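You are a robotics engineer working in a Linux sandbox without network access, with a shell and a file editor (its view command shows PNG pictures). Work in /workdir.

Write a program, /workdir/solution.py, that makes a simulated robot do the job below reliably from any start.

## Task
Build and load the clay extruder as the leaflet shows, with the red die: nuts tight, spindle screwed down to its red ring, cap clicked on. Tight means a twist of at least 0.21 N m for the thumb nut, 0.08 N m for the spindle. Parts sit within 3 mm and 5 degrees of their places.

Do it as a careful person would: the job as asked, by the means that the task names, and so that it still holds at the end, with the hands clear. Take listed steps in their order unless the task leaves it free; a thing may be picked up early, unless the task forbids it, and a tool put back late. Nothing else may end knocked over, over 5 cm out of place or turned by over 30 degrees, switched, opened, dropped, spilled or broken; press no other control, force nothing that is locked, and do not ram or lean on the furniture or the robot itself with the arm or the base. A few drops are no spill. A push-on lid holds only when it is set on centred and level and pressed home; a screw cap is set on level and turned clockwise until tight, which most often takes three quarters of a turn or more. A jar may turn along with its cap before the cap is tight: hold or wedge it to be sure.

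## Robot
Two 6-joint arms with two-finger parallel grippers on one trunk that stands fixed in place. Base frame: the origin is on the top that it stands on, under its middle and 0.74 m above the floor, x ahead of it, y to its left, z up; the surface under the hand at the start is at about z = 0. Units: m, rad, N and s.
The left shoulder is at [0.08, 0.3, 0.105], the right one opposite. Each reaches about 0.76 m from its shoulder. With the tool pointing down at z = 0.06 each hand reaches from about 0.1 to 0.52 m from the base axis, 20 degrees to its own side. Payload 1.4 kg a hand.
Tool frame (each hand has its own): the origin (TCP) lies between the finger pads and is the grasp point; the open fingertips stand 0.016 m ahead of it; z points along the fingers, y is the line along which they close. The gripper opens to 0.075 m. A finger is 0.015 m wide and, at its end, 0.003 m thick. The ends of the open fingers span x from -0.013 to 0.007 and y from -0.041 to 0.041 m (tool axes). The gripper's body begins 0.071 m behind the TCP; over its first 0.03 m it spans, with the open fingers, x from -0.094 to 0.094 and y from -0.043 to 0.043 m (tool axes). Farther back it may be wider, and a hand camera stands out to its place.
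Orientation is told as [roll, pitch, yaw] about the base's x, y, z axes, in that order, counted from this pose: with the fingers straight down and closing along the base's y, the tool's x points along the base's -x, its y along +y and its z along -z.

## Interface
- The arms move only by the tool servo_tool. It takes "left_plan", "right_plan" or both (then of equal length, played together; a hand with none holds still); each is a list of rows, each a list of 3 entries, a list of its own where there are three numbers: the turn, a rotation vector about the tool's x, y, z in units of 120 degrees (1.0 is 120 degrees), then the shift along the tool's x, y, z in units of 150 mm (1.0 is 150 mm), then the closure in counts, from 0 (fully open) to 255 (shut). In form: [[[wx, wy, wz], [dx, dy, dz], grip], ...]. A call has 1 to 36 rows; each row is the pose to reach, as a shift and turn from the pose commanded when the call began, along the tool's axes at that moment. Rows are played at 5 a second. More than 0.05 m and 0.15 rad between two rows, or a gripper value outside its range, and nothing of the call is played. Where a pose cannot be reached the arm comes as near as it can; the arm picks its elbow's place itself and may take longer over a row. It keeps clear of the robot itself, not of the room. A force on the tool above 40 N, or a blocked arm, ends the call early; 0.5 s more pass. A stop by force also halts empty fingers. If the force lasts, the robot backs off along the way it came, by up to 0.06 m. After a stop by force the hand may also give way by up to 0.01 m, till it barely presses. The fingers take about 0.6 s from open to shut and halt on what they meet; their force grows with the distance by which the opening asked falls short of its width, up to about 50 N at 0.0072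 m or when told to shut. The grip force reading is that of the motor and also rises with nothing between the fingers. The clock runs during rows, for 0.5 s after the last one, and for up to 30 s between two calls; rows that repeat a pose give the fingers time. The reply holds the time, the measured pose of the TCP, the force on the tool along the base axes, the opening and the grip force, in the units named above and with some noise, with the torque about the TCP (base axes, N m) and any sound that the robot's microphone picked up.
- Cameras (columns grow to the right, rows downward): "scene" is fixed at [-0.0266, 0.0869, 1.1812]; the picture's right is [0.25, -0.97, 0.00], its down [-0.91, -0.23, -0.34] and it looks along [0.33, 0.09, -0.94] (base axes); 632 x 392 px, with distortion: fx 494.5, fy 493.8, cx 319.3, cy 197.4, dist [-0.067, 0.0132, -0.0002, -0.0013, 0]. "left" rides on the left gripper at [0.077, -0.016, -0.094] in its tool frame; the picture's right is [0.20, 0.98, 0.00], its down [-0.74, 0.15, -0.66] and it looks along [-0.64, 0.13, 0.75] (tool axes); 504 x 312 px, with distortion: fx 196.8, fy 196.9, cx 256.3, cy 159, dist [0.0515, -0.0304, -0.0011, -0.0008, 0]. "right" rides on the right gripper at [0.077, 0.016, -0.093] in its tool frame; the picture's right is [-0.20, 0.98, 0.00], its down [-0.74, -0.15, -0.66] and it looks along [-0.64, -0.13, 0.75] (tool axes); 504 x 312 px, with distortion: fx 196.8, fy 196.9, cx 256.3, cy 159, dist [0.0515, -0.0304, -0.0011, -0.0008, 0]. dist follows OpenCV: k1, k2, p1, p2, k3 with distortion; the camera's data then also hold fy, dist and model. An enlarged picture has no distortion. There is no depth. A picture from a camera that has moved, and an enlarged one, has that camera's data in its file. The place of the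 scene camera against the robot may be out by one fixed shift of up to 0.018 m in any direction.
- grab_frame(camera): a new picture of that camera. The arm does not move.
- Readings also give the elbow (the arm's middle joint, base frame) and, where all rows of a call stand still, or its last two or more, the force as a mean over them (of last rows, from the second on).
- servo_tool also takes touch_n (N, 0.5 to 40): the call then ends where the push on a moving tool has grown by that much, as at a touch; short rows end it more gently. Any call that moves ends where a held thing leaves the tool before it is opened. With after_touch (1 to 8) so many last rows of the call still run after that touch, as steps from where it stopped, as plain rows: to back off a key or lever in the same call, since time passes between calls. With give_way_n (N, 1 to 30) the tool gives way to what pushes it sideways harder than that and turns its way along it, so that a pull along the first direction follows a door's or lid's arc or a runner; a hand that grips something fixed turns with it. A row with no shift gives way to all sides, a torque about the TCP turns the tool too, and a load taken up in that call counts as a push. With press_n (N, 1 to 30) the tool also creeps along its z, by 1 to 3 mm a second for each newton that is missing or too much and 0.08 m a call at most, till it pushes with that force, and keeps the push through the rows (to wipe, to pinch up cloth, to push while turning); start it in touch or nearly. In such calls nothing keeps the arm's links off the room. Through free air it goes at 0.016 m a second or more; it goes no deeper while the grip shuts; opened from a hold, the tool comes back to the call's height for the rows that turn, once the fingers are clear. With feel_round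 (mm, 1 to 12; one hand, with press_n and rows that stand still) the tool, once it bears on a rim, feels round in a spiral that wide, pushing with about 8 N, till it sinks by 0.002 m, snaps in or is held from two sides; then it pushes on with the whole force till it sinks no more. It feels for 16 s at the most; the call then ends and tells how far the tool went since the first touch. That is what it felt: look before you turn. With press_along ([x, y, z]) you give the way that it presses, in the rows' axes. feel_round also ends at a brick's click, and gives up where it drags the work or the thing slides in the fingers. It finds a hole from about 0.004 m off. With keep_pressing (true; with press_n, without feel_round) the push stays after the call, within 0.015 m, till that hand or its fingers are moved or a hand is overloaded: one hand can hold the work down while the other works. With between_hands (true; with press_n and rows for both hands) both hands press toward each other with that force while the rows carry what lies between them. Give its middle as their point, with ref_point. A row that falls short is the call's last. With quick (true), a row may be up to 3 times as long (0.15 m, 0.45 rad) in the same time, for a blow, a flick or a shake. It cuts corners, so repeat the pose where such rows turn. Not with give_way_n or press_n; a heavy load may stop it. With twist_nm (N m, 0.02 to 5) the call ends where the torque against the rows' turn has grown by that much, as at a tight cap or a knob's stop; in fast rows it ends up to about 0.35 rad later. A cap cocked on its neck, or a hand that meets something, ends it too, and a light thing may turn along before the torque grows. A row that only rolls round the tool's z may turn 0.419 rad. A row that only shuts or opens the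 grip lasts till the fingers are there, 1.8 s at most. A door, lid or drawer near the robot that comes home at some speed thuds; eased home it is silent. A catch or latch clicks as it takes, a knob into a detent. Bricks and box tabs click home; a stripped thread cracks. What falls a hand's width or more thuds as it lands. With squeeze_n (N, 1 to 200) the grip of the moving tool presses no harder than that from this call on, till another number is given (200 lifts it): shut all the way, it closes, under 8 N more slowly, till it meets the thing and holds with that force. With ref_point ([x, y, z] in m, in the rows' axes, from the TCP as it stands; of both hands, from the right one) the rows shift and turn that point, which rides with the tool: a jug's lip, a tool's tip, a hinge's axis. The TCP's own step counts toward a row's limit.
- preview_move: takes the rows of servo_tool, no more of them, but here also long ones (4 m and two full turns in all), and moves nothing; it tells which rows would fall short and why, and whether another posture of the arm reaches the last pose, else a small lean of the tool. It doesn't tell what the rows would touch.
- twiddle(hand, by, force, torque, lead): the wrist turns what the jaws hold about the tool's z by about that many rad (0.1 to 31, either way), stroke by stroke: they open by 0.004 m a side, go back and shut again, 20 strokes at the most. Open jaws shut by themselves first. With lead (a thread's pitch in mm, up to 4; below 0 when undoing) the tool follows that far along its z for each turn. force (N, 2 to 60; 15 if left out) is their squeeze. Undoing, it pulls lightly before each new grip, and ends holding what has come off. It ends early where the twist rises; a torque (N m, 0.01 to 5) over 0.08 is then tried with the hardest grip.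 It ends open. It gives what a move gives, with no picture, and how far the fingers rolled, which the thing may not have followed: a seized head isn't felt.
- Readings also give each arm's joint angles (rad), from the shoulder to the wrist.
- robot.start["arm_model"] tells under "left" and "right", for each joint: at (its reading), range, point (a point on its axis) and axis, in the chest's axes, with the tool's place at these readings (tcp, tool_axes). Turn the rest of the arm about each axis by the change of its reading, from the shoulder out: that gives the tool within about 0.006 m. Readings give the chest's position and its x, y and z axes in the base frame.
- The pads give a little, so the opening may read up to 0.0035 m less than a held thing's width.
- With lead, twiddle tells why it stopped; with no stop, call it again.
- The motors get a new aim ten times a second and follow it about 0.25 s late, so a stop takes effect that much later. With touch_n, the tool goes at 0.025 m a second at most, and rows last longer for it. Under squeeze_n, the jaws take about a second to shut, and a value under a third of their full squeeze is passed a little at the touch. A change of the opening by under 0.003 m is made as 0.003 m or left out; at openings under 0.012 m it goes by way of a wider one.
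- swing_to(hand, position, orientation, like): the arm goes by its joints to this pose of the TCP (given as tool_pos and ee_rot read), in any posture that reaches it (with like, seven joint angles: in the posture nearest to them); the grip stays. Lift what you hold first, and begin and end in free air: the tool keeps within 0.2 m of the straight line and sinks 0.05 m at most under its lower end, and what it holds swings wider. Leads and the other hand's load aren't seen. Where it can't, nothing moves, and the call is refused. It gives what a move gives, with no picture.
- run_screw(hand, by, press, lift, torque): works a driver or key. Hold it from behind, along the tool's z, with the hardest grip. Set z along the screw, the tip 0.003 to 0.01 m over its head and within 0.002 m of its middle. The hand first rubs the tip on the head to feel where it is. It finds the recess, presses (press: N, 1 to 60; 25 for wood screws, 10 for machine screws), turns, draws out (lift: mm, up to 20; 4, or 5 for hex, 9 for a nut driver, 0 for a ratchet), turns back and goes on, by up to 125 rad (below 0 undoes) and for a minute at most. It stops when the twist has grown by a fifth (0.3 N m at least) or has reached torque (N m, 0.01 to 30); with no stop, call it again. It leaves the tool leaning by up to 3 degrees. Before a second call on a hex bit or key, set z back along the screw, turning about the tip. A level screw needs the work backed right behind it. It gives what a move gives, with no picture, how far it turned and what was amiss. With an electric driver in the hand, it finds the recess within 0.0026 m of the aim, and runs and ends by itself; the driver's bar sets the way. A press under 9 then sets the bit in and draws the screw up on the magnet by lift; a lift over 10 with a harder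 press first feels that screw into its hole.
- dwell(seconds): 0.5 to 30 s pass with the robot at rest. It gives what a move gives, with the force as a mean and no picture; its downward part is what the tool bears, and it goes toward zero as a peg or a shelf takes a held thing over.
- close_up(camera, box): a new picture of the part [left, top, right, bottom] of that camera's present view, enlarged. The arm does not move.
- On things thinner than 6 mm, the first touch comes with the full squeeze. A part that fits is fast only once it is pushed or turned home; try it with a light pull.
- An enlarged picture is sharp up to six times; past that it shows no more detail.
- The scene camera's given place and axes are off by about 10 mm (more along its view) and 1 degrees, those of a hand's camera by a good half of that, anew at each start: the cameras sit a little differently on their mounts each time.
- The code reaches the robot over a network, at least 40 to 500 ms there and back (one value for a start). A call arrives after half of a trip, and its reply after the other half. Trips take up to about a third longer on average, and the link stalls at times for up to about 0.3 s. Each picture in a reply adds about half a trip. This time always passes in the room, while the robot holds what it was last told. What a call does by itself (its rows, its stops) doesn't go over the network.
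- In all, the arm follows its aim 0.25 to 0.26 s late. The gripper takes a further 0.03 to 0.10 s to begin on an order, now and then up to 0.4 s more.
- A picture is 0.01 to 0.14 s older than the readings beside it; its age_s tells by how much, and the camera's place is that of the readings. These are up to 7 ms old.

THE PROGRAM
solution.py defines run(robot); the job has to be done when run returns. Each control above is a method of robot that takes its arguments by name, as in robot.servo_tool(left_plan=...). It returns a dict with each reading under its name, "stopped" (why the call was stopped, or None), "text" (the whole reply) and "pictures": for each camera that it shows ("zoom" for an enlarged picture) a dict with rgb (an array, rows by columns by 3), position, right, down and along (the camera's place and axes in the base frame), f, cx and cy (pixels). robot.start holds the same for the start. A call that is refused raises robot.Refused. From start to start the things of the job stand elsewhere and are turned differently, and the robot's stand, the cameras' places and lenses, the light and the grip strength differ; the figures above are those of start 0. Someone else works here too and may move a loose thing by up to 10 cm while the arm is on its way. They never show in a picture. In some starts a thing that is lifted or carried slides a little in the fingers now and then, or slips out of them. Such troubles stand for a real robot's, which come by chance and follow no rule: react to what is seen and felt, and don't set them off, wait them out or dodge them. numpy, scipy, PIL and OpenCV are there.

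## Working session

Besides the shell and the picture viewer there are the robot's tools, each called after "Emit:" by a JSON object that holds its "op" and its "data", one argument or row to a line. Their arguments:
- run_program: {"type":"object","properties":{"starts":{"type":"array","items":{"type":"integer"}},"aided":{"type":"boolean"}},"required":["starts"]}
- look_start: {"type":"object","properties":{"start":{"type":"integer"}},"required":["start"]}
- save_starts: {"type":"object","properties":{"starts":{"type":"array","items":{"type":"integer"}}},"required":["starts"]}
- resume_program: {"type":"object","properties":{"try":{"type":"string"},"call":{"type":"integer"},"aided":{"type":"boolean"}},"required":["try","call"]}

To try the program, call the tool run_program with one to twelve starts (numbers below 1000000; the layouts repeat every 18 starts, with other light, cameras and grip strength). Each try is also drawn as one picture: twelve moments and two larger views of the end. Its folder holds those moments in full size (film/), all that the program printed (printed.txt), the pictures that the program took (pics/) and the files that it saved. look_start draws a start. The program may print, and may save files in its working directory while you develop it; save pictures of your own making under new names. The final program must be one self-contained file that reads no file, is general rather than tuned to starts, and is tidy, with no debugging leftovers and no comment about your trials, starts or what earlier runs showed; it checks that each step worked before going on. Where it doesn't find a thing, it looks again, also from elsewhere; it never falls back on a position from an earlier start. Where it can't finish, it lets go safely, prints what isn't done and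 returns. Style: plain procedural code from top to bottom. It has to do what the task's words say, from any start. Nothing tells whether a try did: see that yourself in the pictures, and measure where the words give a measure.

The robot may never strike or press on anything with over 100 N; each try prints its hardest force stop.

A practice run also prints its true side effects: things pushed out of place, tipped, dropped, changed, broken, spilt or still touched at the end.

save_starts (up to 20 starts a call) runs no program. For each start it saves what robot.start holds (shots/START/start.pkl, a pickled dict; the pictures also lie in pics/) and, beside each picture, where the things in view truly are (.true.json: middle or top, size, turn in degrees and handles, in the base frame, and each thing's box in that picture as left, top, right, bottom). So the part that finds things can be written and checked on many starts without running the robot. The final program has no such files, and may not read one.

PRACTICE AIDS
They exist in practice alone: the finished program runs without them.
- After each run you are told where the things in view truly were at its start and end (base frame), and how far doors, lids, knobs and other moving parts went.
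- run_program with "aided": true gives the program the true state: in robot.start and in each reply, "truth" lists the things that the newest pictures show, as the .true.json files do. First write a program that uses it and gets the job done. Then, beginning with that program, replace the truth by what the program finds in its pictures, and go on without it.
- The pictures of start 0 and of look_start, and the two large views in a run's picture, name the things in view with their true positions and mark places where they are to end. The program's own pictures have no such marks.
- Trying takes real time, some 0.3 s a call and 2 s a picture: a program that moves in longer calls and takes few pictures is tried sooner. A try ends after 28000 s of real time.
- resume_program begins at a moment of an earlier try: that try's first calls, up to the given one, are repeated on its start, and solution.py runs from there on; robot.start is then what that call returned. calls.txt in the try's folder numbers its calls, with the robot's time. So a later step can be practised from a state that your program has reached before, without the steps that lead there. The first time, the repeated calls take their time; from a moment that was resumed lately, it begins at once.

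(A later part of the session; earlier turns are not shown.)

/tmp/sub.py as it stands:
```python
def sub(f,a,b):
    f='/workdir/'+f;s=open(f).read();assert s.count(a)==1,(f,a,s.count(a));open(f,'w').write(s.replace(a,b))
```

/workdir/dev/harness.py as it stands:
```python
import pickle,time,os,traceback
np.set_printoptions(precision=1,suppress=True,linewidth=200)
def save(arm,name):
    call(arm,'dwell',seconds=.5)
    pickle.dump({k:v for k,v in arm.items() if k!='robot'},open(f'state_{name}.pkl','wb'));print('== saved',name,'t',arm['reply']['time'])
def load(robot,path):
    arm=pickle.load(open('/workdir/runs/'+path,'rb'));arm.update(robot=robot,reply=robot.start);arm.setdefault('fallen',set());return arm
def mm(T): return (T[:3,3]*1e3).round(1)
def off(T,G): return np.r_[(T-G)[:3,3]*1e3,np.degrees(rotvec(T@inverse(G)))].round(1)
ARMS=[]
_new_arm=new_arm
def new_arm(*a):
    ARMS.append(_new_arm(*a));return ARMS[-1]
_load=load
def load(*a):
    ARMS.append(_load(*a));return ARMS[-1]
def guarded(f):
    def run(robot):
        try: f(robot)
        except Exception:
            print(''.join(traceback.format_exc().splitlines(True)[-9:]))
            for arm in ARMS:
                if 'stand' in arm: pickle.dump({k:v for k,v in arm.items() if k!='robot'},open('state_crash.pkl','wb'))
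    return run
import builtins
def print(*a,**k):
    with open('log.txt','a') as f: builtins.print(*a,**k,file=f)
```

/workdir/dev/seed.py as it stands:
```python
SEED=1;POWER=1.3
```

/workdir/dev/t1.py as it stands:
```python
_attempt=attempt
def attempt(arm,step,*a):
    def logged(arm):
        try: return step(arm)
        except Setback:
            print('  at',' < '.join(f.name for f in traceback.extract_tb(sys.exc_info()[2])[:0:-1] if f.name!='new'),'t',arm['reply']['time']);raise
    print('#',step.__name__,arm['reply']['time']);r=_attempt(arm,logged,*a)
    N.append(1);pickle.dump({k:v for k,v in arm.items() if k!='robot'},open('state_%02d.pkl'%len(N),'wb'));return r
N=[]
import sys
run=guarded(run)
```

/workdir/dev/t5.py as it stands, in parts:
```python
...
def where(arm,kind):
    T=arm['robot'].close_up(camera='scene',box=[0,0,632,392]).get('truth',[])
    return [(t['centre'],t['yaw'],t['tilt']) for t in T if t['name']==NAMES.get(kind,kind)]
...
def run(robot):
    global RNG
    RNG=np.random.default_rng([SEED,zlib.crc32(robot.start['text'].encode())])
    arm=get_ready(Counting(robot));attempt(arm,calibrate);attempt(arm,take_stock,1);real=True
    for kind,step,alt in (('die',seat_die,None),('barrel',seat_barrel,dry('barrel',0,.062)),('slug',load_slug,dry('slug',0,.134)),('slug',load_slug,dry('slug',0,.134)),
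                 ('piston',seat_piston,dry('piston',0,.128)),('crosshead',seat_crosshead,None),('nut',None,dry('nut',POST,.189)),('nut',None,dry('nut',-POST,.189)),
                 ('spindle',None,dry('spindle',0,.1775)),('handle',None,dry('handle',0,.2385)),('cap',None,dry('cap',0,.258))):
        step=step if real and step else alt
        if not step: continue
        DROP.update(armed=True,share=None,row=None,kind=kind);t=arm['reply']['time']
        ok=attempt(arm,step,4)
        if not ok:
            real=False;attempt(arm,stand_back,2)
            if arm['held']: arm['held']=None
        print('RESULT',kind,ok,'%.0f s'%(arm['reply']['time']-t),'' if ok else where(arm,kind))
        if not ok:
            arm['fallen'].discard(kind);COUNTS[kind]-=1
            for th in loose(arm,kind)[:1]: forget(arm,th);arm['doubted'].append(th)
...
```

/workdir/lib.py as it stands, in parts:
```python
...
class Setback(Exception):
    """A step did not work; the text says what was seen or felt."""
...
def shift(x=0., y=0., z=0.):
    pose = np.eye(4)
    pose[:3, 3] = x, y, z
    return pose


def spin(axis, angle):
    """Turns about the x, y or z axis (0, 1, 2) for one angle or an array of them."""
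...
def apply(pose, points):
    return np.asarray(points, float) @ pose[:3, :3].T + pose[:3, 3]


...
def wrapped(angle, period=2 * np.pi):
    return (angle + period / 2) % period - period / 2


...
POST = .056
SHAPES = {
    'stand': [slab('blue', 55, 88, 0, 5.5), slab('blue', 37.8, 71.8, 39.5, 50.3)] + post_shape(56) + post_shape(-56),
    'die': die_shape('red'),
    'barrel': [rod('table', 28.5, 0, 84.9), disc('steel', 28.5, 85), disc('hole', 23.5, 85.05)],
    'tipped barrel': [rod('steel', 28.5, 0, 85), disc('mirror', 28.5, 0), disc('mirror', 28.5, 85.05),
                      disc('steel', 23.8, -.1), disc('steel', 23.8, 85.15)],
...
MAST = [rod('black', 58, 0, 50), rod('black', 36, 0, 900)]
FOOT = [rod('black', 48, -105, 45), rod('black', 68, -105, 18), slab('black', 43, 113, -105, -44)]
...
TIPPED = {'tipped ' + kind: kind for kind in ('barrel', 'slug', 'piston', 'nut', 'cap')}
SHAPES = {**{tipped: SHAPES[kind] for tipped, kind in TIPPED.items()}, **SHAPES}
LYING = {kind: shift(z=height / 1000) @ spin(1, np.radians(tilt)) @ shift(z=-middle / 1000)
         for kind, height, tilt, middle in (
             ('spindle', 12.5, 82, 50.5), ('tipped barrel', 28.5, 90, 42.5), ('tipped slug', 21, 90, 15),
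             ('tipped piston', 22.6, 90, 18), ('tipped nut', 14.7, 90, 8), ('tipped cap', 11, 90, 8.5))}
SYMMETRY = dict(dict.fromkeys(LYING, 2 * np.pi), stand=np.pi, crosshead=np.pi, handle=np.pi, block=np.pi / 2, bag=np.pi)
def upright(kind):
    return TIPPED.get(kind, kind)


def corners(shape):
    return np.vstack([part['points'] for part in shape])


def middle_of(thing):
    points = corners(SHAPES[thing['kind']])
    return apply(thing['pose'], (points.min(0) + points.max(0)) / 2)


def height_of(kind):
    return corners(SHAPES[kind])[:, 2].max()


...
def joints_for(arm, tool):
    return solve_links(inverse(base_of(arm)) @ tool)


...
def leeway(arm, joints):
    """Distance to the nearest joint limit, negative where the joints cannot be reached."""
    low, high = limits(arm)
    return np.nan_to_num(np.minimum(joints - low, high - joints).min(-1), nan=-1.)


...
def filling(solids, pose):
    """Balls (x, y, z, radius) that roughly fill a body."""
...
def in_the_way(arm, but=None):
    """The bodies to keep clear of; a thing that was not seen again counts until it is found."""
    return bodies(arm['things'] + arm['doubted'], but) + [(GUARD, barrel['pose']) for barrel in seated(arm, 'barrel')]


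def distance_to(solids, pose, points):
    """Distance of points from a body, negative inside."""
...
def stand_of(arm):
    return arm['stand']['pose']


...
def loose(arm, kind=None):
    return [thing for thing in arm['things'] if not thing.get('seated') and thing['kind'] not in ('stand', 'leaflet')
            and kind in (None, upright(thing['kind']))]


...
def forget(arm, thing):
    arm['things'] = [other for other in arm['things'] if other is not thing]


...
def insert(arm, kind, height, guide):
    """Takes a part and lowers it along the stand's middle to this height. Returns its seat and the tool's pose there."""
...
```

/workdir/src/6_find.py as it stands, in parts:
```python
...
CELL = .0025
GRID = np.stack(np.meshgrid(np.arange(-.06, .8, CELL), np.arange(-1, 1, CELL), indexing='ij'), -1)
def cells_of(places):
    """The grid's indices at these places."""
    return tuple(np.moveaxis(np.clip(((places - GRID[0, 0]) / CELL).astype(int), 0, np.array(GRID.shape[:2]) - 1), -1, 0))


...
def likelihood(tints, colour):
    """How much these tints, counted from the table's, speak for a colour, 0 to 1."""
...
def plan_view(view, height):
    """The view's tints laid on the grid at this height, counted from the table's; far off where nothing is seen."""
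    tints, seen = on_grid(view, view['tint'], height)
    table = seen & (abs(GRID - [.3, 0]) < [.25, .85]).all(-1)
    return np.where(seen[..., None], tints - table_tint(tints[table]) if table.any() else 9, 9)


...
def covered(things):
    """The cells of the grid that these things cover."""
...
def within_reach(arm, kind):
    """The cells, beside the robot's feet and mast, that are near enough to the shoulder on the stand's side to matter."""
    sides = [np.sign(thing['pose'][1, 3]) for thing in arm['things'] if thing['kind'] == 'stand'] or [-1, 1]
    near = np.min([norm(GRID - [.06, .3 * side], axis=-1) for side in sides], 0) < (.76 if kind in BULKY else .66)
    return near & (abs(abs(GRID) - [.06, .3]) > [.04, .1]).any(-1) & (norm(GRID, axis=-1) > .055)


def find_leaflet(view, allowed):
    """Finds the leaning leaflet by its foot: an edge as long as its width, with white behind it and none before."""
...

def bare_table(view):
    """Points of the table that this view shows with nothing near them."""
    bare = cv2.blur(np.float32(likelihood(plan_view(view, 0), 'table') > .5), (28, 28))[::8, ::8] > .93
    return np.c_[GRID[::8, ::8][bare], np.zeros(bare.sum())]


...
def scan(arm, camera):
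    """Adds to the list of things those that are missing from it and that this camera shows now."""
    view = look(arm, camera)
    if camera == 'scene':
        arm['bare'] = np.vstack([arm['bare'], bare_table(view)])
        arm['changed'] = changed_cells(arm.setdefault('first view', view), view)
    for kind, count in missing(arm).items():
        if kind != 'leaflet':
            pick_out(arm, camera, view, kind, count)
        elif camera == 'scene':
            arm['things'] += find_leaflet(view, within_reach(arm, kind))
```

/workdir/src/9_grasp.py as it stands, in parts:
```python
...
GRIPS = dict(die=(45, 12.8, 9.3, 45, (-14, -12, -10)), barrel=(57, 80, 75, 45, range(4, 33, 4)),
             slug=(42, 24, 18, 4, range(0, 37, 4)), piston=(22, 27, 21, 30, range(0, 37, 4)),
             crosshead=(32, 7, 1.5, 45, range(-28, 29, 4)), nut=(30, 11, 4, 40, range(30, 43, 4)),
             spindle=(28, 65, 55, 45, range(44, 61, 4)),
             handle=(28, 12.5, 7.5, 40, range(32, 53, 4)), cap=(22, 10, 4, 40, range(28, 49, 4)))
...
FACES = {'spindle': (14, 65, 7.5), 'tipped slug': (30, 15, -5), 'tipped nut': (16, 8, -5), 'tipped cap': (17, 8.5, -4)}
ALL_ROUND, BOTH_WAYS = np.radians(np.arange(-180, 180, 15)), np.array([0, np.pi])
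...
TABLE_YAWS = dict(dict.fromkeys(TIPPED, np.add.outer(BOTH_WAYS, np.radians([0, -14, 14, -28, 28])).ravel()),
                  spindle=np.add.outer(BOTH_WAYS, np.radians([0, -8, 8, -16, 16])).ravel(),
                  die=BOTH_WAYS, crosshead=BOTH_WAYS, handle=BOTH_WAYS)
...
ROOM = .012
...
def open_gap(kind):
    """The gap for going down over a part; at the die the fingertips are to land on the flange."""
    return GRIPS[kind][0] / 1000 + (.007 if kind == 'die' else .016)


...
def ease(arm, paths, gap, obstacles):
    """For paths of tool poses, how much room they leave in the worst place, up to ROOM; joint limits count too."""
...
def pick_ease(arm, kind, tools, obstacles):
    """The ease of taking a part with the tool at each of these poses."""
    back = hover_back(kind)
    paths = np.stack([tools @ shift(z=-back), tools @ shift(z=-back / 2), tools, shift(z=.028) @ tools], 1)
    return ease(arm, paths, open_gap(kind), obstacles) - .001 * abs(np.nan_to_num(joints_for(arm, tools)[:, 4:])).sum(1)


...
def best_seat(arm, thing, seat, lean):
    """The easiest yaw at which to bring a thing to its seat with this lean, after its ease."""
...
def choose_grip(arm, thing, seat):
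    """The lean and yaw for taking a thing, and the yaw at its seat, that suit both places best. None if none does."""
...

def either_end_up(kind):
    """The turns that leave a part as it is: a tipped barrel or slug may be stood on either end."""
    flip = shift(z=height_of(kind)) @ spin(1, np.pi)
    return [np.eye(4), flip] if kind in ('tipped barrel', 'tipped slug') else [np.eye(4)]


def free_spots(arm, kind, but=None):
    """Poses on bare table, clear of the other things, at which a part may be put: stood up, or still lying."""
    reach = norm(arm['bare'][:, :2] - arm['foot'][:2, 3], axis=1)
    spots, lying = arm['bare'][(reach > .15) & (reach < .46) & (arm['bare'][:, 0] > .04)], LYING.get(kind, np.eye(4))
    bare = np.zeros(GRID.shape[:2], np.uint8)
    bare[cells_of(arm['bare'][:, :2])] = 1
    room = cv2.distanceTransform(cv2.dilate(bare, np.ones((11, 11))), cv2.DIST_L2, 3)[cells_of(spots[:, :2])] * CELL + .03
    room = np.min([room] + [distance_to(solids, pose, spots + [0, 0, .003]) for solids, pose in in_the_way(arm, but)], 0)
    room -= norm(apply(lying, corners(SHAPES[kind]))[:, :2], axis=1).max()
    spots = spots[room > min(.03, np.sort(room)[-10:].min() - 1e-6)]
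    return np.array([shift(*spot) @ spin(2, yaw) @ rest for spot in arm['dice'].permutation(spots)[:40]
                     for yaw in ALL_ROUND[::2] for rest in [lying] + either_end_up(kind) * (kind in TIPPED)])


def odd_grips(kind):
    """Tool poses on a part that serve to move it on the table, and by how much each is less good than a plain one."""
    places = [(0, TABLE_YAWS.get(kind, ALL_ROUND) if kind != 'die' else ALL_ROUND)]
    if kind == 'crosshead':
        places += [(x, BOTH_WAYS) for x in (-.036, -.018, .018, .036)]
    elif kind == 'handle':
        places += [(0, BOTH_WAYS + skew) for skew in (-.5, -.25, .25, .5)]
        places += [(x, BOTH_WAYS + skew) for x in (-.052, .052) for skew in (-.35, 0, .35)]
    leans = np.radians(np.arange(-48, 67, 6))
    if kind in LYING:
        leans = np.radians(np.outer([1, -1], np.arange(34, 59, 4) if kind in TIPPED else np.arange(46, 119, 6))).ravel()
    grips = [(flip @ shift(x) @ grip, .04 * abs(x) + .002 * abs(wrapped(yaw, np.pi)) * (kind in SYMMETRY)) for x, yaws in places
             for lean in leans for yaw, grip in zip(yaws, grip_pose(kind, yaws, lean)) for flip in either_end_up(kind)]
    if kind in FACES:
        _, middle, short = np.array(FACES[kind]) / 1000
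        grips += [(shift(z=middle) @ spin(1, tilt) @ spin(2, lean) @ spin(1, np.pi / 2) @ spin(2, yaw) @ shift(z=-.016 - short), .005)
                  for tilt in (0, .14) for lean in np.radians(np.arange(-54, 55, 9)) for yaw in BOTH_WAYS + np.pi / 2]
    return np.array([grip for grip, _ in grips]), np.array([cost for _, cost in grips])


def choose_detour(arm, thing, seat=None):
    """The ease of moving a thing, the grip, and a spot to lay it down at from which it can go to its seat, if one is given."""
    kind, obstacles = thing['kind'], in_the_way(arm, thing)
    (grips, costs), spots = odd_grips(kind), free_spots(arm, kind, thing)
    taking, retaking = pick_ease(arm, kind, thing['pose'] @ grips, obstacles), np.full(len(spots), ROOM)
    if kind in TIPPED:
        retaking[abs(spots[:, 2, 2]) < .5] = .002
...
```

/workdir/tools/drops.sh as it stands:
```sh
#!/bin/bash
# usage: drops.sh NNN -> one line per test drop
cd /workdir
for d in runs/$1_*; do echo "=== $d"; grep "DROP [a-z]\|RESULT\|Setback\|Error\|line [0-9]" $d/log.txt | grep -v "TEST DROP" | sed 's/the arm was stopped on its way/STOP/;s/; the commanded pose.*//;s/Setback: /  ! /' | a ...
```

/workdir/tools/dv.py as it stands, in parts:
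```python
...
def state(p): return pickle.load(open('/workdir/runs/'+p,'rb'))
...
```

```bash
cd /workdir && python3 - <<'E'
import sys,re;sys.path.insert(0,'tools')
from sub import sub
f='src/9_grasp.py'
s=open(f).read()
a=s.index('def either_end_up')
s=s[:a]+'''def free_spots(arm, kind, but=None):
    """Poses on bare table, clear of the other things, at which a part may be laid down."""
    reach = norm(arm['bare'][:, :2] - arm['foot'][:2, 3], axis=1)
    spots, lying = arm['bare'][(reach > .15) & (reach < .46) & (arm['bare'][:, 0] > .04)], LYING.get(kind, np.eye(4))
    bare = np.zeros(GRID.shape[:2], np.uint8)
    bare[cells_of(arm['bare'][:, :2])] = 1
    room = cv2.distanceTransform(cv2.dilate(bare, np.ones((11, 11))), cv2.DIST_L2, 3)[cells_of(spots[:, :2])] * CELL + .03
    room = np.min([room] + [distance_to(solids, pose, spots + [0, 0, .003]) for solids, pose in in_the_way(arm, but)], 0)
    room -= norm(apply(lying, corners(SHAPES[kind]))[:, :2], axis=1).max()
    spots = spots[room > min(.03, np.sort(room)[-10:].min() - 1e-6)]
    return np.array([shift(*spot) @ spin(2, yaw) @ lying for spot in arm['dice'].permutation(spots)[:40]
                     for yaw in ALL_ROUND[::2]])


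def either_end_up(kind):
    """The turns that leave a part as it is: a tipped barrel or slug may be stood on either end."""
    flip = shift(z=height_of(kind)) @ spin(1, np.pi)
    return [np.eye(4), flip] if kind in ('tipped barrel', 'tipped slug') else [np.eye(4)]


def leaning_grips(kind, leans):
    """Tool poses on a part, with these leans in degrees either way, and by how much each is less good than a plain one."""
    places = [(0, TABLE_YAWS.get(kind, ALL_ROUND) if kind != 'die' else ALL_ROUND)]
    if kind == 'crosshead':
        places += [(x, BOTH_WAYS) for x in (-.036, -.018, .018, .036)]
    elif kind == 'handle':
        places += [(0, BOTH_WAYS + skew) for skew in (-.5, -.25, .25, .5)]
        places += [(x, BOTH_WAYS + skew) for x in (-.052, .052) for skew in (-.35, 0, .35)]
    leans = np.radians(np.union1d(leans, np.negative(leans)))
    return [(flip @ shift(x) @ grip, .04 * abs(x) + .002 * abs(wrapped(yaw, np.pi)) * (kind in SYMMETRY)) for x, yaws in places
            for lean in leans for yaw, grip in zip(yaws, grip_pose(kind, yaws, lean)) for flip in either_end_up(kind)]


def face_grips(kind):
    """Tool poses on the flat faces of a lying part, and by how much each is less good than a plain one."""
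    _, middle, short = np.array(FACES[kind]) / 1000
    return [(shift(z=middle) @ spin(1, tilt) @ spin(2, lean) @ spin(1, np.pi / 2) @ spin(2, yaw) @ shift(z=-.016 - short), .005)
            for tilt in (0, .14) for lean in np.radians(np.arange(-54, 55, 9)) for yaw in BOTH_WAYS + np.pi / 2]


def best_move(arm, thing, grips, spots, onward, count):
    """The ease, grip and spot of the best move of a thing, of so many grips; onward is the ease of going on from each spot."""
    kind, obstacles, choices = thing['kind'], in_the_way(arm, thing), []
    grips, costs = map(np.array, zip(*grips))
    taking = pick_ease(arm, kind, thing['pose'] @ grips, obstacles)
    for i in np.argsort(costs - taking)[:count:count // 6]:
        laying = pick_ease(arm, kind, spots @ grips[i], obstacles)
        spot = np.minimum(laying, onward).argmax()
        worse, better = sorted([taking[i], np.minimum(laying, onward)[spot]])
        choices.append((worse + .3 * better - costs[i], min(taking[i], laying[spot]), i, spot))
    _, room, i, spot = max(choices)
    return room, grips[i], spots[spot]


def choose_standing(arm, thing):
    """The ease, grip and spot for standing a tipped part up."""
    kind = thing['kind']
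    spots = np.vstack([free_spots(arm, upright(kind), thing) @ flip for flip in either_end_up(kind)])
    return best_move(arm, thing, leaning_grips(kind, range(34, 59, 4)), spots, ROOM, 11)


def choose_detour(arm, thing, seat=None):
    """The ease, grip and spot for moving a thing as it lies; with a seat, to where it can be taken for that."""
    kind, obstacles = thing['kind'], in_the_way(arm, thing)
    spots, onward = free_spots(arm, kind, thing), ROOM
    grips = leaning_grips(kind, range(46, 119, 6) if kind in LYING else range(0, 67, 6))
    if seat is not None:
        leans = [(ROOM, lean) for lean in (-.8, .8)] if kind in TIPPED else sorted(
            ((best_seat(arm, thing, seat, lean)[0], lean) for lean in np.radians(GRIPS[kind][4])), reverse=True)[:6:2]
        onward = np.max([np.minimum(giving + .004, pick_ease(arm, kind, spots @ grip_pose(kind, yaw, lean), obstacles))
                         for giving, lean in leans for yaw in BOTH_WAYS], 0)
    return best_move(arm, thing, grips + (face_grips(kind) if kind in FACES else []), spots, onward, 12)


def choose_move(arm, thing, seat):
    """What to move, with which grip and where to, for a thing that cannot go straight to its seat: itself or a neighbour."""
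    moves = [choose_standing(arm, thing)] if thing['kind'] in TIPPED else []
    if not moves or moves[0][0] < .004:
        moves.append(choose_detour(arm, thing, seat))
    room, grip, spot = max(moves, key=lambda move: move[0] + .002 * (move is moves[0]))
    if room < .003:
        neighbours = [(distance_to(SHAPES[other['kind']], other['pose'], middle_of(thing)), i, other)
                      for i, other in enumerate(loose(arm)) if other['kind'] in GRIPS and other is not thing]
        for _, _, other in sorted(neighbour for neighbour in neighbours if neighbour[0] < .08):
            aside = choose_detour(arm, other)
            if aside[0] > room + .002:
                return other, *aside[1:]
    if room < -.003:
        raise Setback(f'the {thing["kind"]} lies where the fingers cannot take it')
    return thing, grip, spot
'''
open(f,'w').write(s)
sub(f,"""    return ease(arm, paths, open_gap(kind), obstacles) - .001 * abs(np.nan_to_num(joints_for(arm, tools)[:, 4:])).sum(1)
""","""    score = ease(arm, paths, open_gap(kind), obstacles) - .001 * abs(np.nan_to_num(joints_for(arm, tools)[:, 4:])).sum(1)
    return np.where(leeway(arm, joints_for(arm, paths)).min(1) > .03, score, -1)
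""")
f='src/6_find.py'
sub(f,'''def bare_table(view):
    """Points of the table that this view shows with nothing near them."""
    bare = cv2.blur(np.float32(likelihood(plan_view(view, 0), 'table') > .5), (28, 28))[::8, ::8] > .93
''','''def bare_table(arm, view):
    """Points of the table that this view shows with nothing near them but the parts, which are kept track of."""
    parts = cv2.dilate(np.uint8(covered([thing for thing in arm['things'] if thing['kind'] in GRIPS])), np.ones((17, 17)))
    bare = cv2.blur(np.float32(parts | (likelihood(plan_view(view, 0), 'table') > .5)), (28, 28))[::8, ::8] > .93
''')
sub(f,"""        arm['bare'] = np.vstack([arm['bare'], bare_table(view)])
""","")
sub(f,"""            arm['things'] += find_leaflet(view, within_reach(arm, kind))
""","""            arm['things'] += find_leaflet(view, within_reach(arm, kind))
    if camera == 'scene':
        arm['bare'] = np.vstack([arm['bare'], bare_table(arm, view)])
""")
E
python3 tools/build.py lib; cat > tools/cov.py <<'E'
# coverage of fallen parts: cov.py KIND N SEED -> where no grip is found
import sys;sys.path.insert(0,'/workdir/tools')
from dv import *
kind,N=sys.argv[1],int(sys.argv[2]);rng=np.random.default_rng(int(sys.argv[3]));up=upright(kind)
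STEP=dict(die=2,barrel=3,slug=4,piston=7,crosshead=8,nut=9,spindle=11,handle=12,cap=14)
SEAT=dict(die=shift(z=.052),barrel=shift(z=.062),slug=shift(z=.134),piston=shift(z=.128),crosshead=shift(z=.19)@spin(1,-.22)@spin(2,np.pi/2),nut=shift(0,POST,.189),spindle=shift(z=.1775),handle=shift(z=.2385),cap=shift(z=.258))
runs=sorted(glob.glob('/workdir/runs/070_*'))
res=[];t0=time.time()
for n in range(N):
    run=runs[n%len(runs)].split('/')[-1];arm=state(f'{run}/state_{STEP[up]:02d}.pkl');arm['doubted']=[]
    if not loose(arm,up): continue
    forget(arm,loose(arm,up)[0]);side=np.sign(arm['foot'][1,3]);obst=in_the_way(arm)+[(MAST,np.eye(4)),(FOOT,arm['foot'])]
    def gap(P): 
        B=filling(SHAPES[kind],P);return min((distance_to(s,p,B[:,:3])-B[:,3]).min() for s,p in obst)
    while True:
        yaw=rng.uniform(-np.pi,np.pi);P=shift(rng.uniform(.1,.55),stand_of(arm)[1,3]+rng.uniform(-.3,.3))@spin(2,yaw)@LYING.get(kind,np.eye(4))
        if gap(P)>.001: break
    rolled=False
    if kind in TIPPED and rng.random()<.6:
        for k in range(100):
            Q=shift(*spin(2,yaw)[:2,1]*.003)@P
            if gap(Q)<.001: rolled=True;break
            if Q[0,3]<.03: break
            P=Q
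    thing=dict(kind=kind,pose=P);arm['things'].append(thing);seat=stand_of(arm)@SEAT[up];log=[]
    for step in range(5):
        try:
            if thing['kind'] not in TIPPED and choose_grip(arm,thing,seat): log.append('ok');break
            th,grip,spot=choose_move(arm,thing,seat)
        except Setback: log.append('FAIL');break
        e=pick_ease(arm,th['kind'],(th['pose']@grip)[None],in_the_way(arm,th))[0]
        up_now=th['kind'] in TIPPED and abs(spot[2,2])>.7
        log.append(('up' if up_now else 'move' if th is thing else 'nb')+'%.0f'%(e*1e3))
        th.update(kind=upright(th['kind']) if up_now else th['kind'],pose=shift(*middle_of(dict(th,pose=spot))[:2]) if up_now else spot)
    else: log.append('LOOP')
    m=middle_of(dict(kind=kind,pose=P));res.append(log)
    if log[-1]!='ok' or '-' in ''.join(log): print(run[4:],(m[:2]*1e3).round(),'dy %.0f'%(1e3*(m[1]-stand_of(arm)[1,3])*side),'yaw %.0f'%np.degrees(yaw),'rolled'*rolled,log)
print(kind,len(res),'fail',sum(l[-1]!='ok' for l in res),'moves',np.bincount([len(l)-1 for l in res]),'%.1f s each'%((time.time()-t0)/len(res)))
E
export OMP_NUM_THREADS=1 OPENBLAS_NUM_THREADS=1; (timeout 560 python3 tools/cov.py "tipped barrel" 40 1 > /tmp/c1.txt 2>&1 &  timeout 560 python3 tools/cov.py "tipped slug" 40 1 > /tmp/c2.txt 2>&1; wait); cat /tmp/c1.txt /tmp/c2.txt
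```

```text
start73 [ 797. -568.] dy 366 yaw -105  ['FAIL']
start73 [ 68. 286.] dy -488 yaw 25  ['FAIL']
tipped barrel 40 fail 2 moves [ 2 34  4] 1.3 s each
start66 [107. 391.] dy -586 yaw 16  ['FAIL']
tipped slug 40 fail 1 moves [ 1 16 22  1] 2.9 s each
```

```bash
cd /workdir && export OMP_NUM_THREADS=1 OPENBLAS_NUM_THREADS=1; (for k in "tipped piston" "tipped nut" "tipped cap" spindle cap; do timeout 280 python3 tools/cov.py "$k" 36 2; done > /tmp/c1.txt 2>&1 &  for k in die crosshead handle nut barrel slug piston; do timeout 200 python3 tools/cov.py "$k" 36 3; done > /tmp/c2.txt 2>&1; wait); cat /tmp/c1.txt /tmp/c2.txt
```

```text
start76 [ 309. -237.] dy -61 yaw -39 rolled ['move-1', 'up11', 'ok']
start74 [342. 758.] dy 456 yaw 6 rolled ['move-2', 'up10', 'ok']
start66 [ 415. -127.] dy -68 yaw 145 rolled ['FAIL']
start73 [507. 119.] dy -322 yaw -19 rolled ['move-1', 'up11', 'ok']
tipped piston 36 fail 1 moves [ 1 13 22] 2.4 s each
start66 [514. 255.] dy -450 yaw 1  ['FAIL']
start76 [ 387. -478.] dy 179 yaw -127 rolled ['move-3', 'up9', 'ok']
start66 [561. 283.] dy -478 yaw -19  ['FAIL']
start73 [ 414. -450.] dy 248 yaw -50 rolled ['FAIL']
tipped nut 36 fail 3 moves [ 3  7 24  2] 3.1 s each
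start76 [315.  10.] dy -309 yaw 48 rolled ['move-2', 'up9', 'ok']
start76 [ 303. -306.] dy 7 yaw -144  ['up-0', 'ok']
start66 [514. 255.] dy -450 yaw 1  ['FAIL']
start73 [298. 110.] dy -312 yaw 42 rolled ['move-1', 'up9', 'ok']
start76 [ 387. -478.] dy 179 yaw -127 rolled ['FAIL']
start73 [ 274. -234.] dy 32 yaw 43  ['move-1', 'up9', 'ok']
tipped cap 36 fail 2 moves [ 2  7 24  3] 3.5 s each
spindle 36 fail 0 moves [10 26] 1.0 s each
cap 36 fail 0 moves [34  2] 0.2 s each
die 36 fail 0 moves [19 17] 0.9 s each
crosshead 36 fail 0 moves [31  5] 0.3 s each
handle 27 fail 0 moves [15 12] 0.8 s each
nut 36 fail 0 moves [34  2] 0.2 s each
barrel 36 fail 0 moves [36] 0.1 s each
slug 36 fail 0 moves [32  4] 0.4 s each
piston 36 fail 0 moves [33  3] 0.4 s each
```

```bash
cd /workdir && sed -i "s/            if arm\['held'\]: arm\['held'\]=None/            if arm['held']: let_go(arm,.075,.03)/" dev/t5.py && python3 tools/build.py dev/harness.py dev/log.py dev/t1.py dev/seed.py dev/t5.py; python3 -c "import solution"; cp -r src old/src_079
```

```text
(no output)
```

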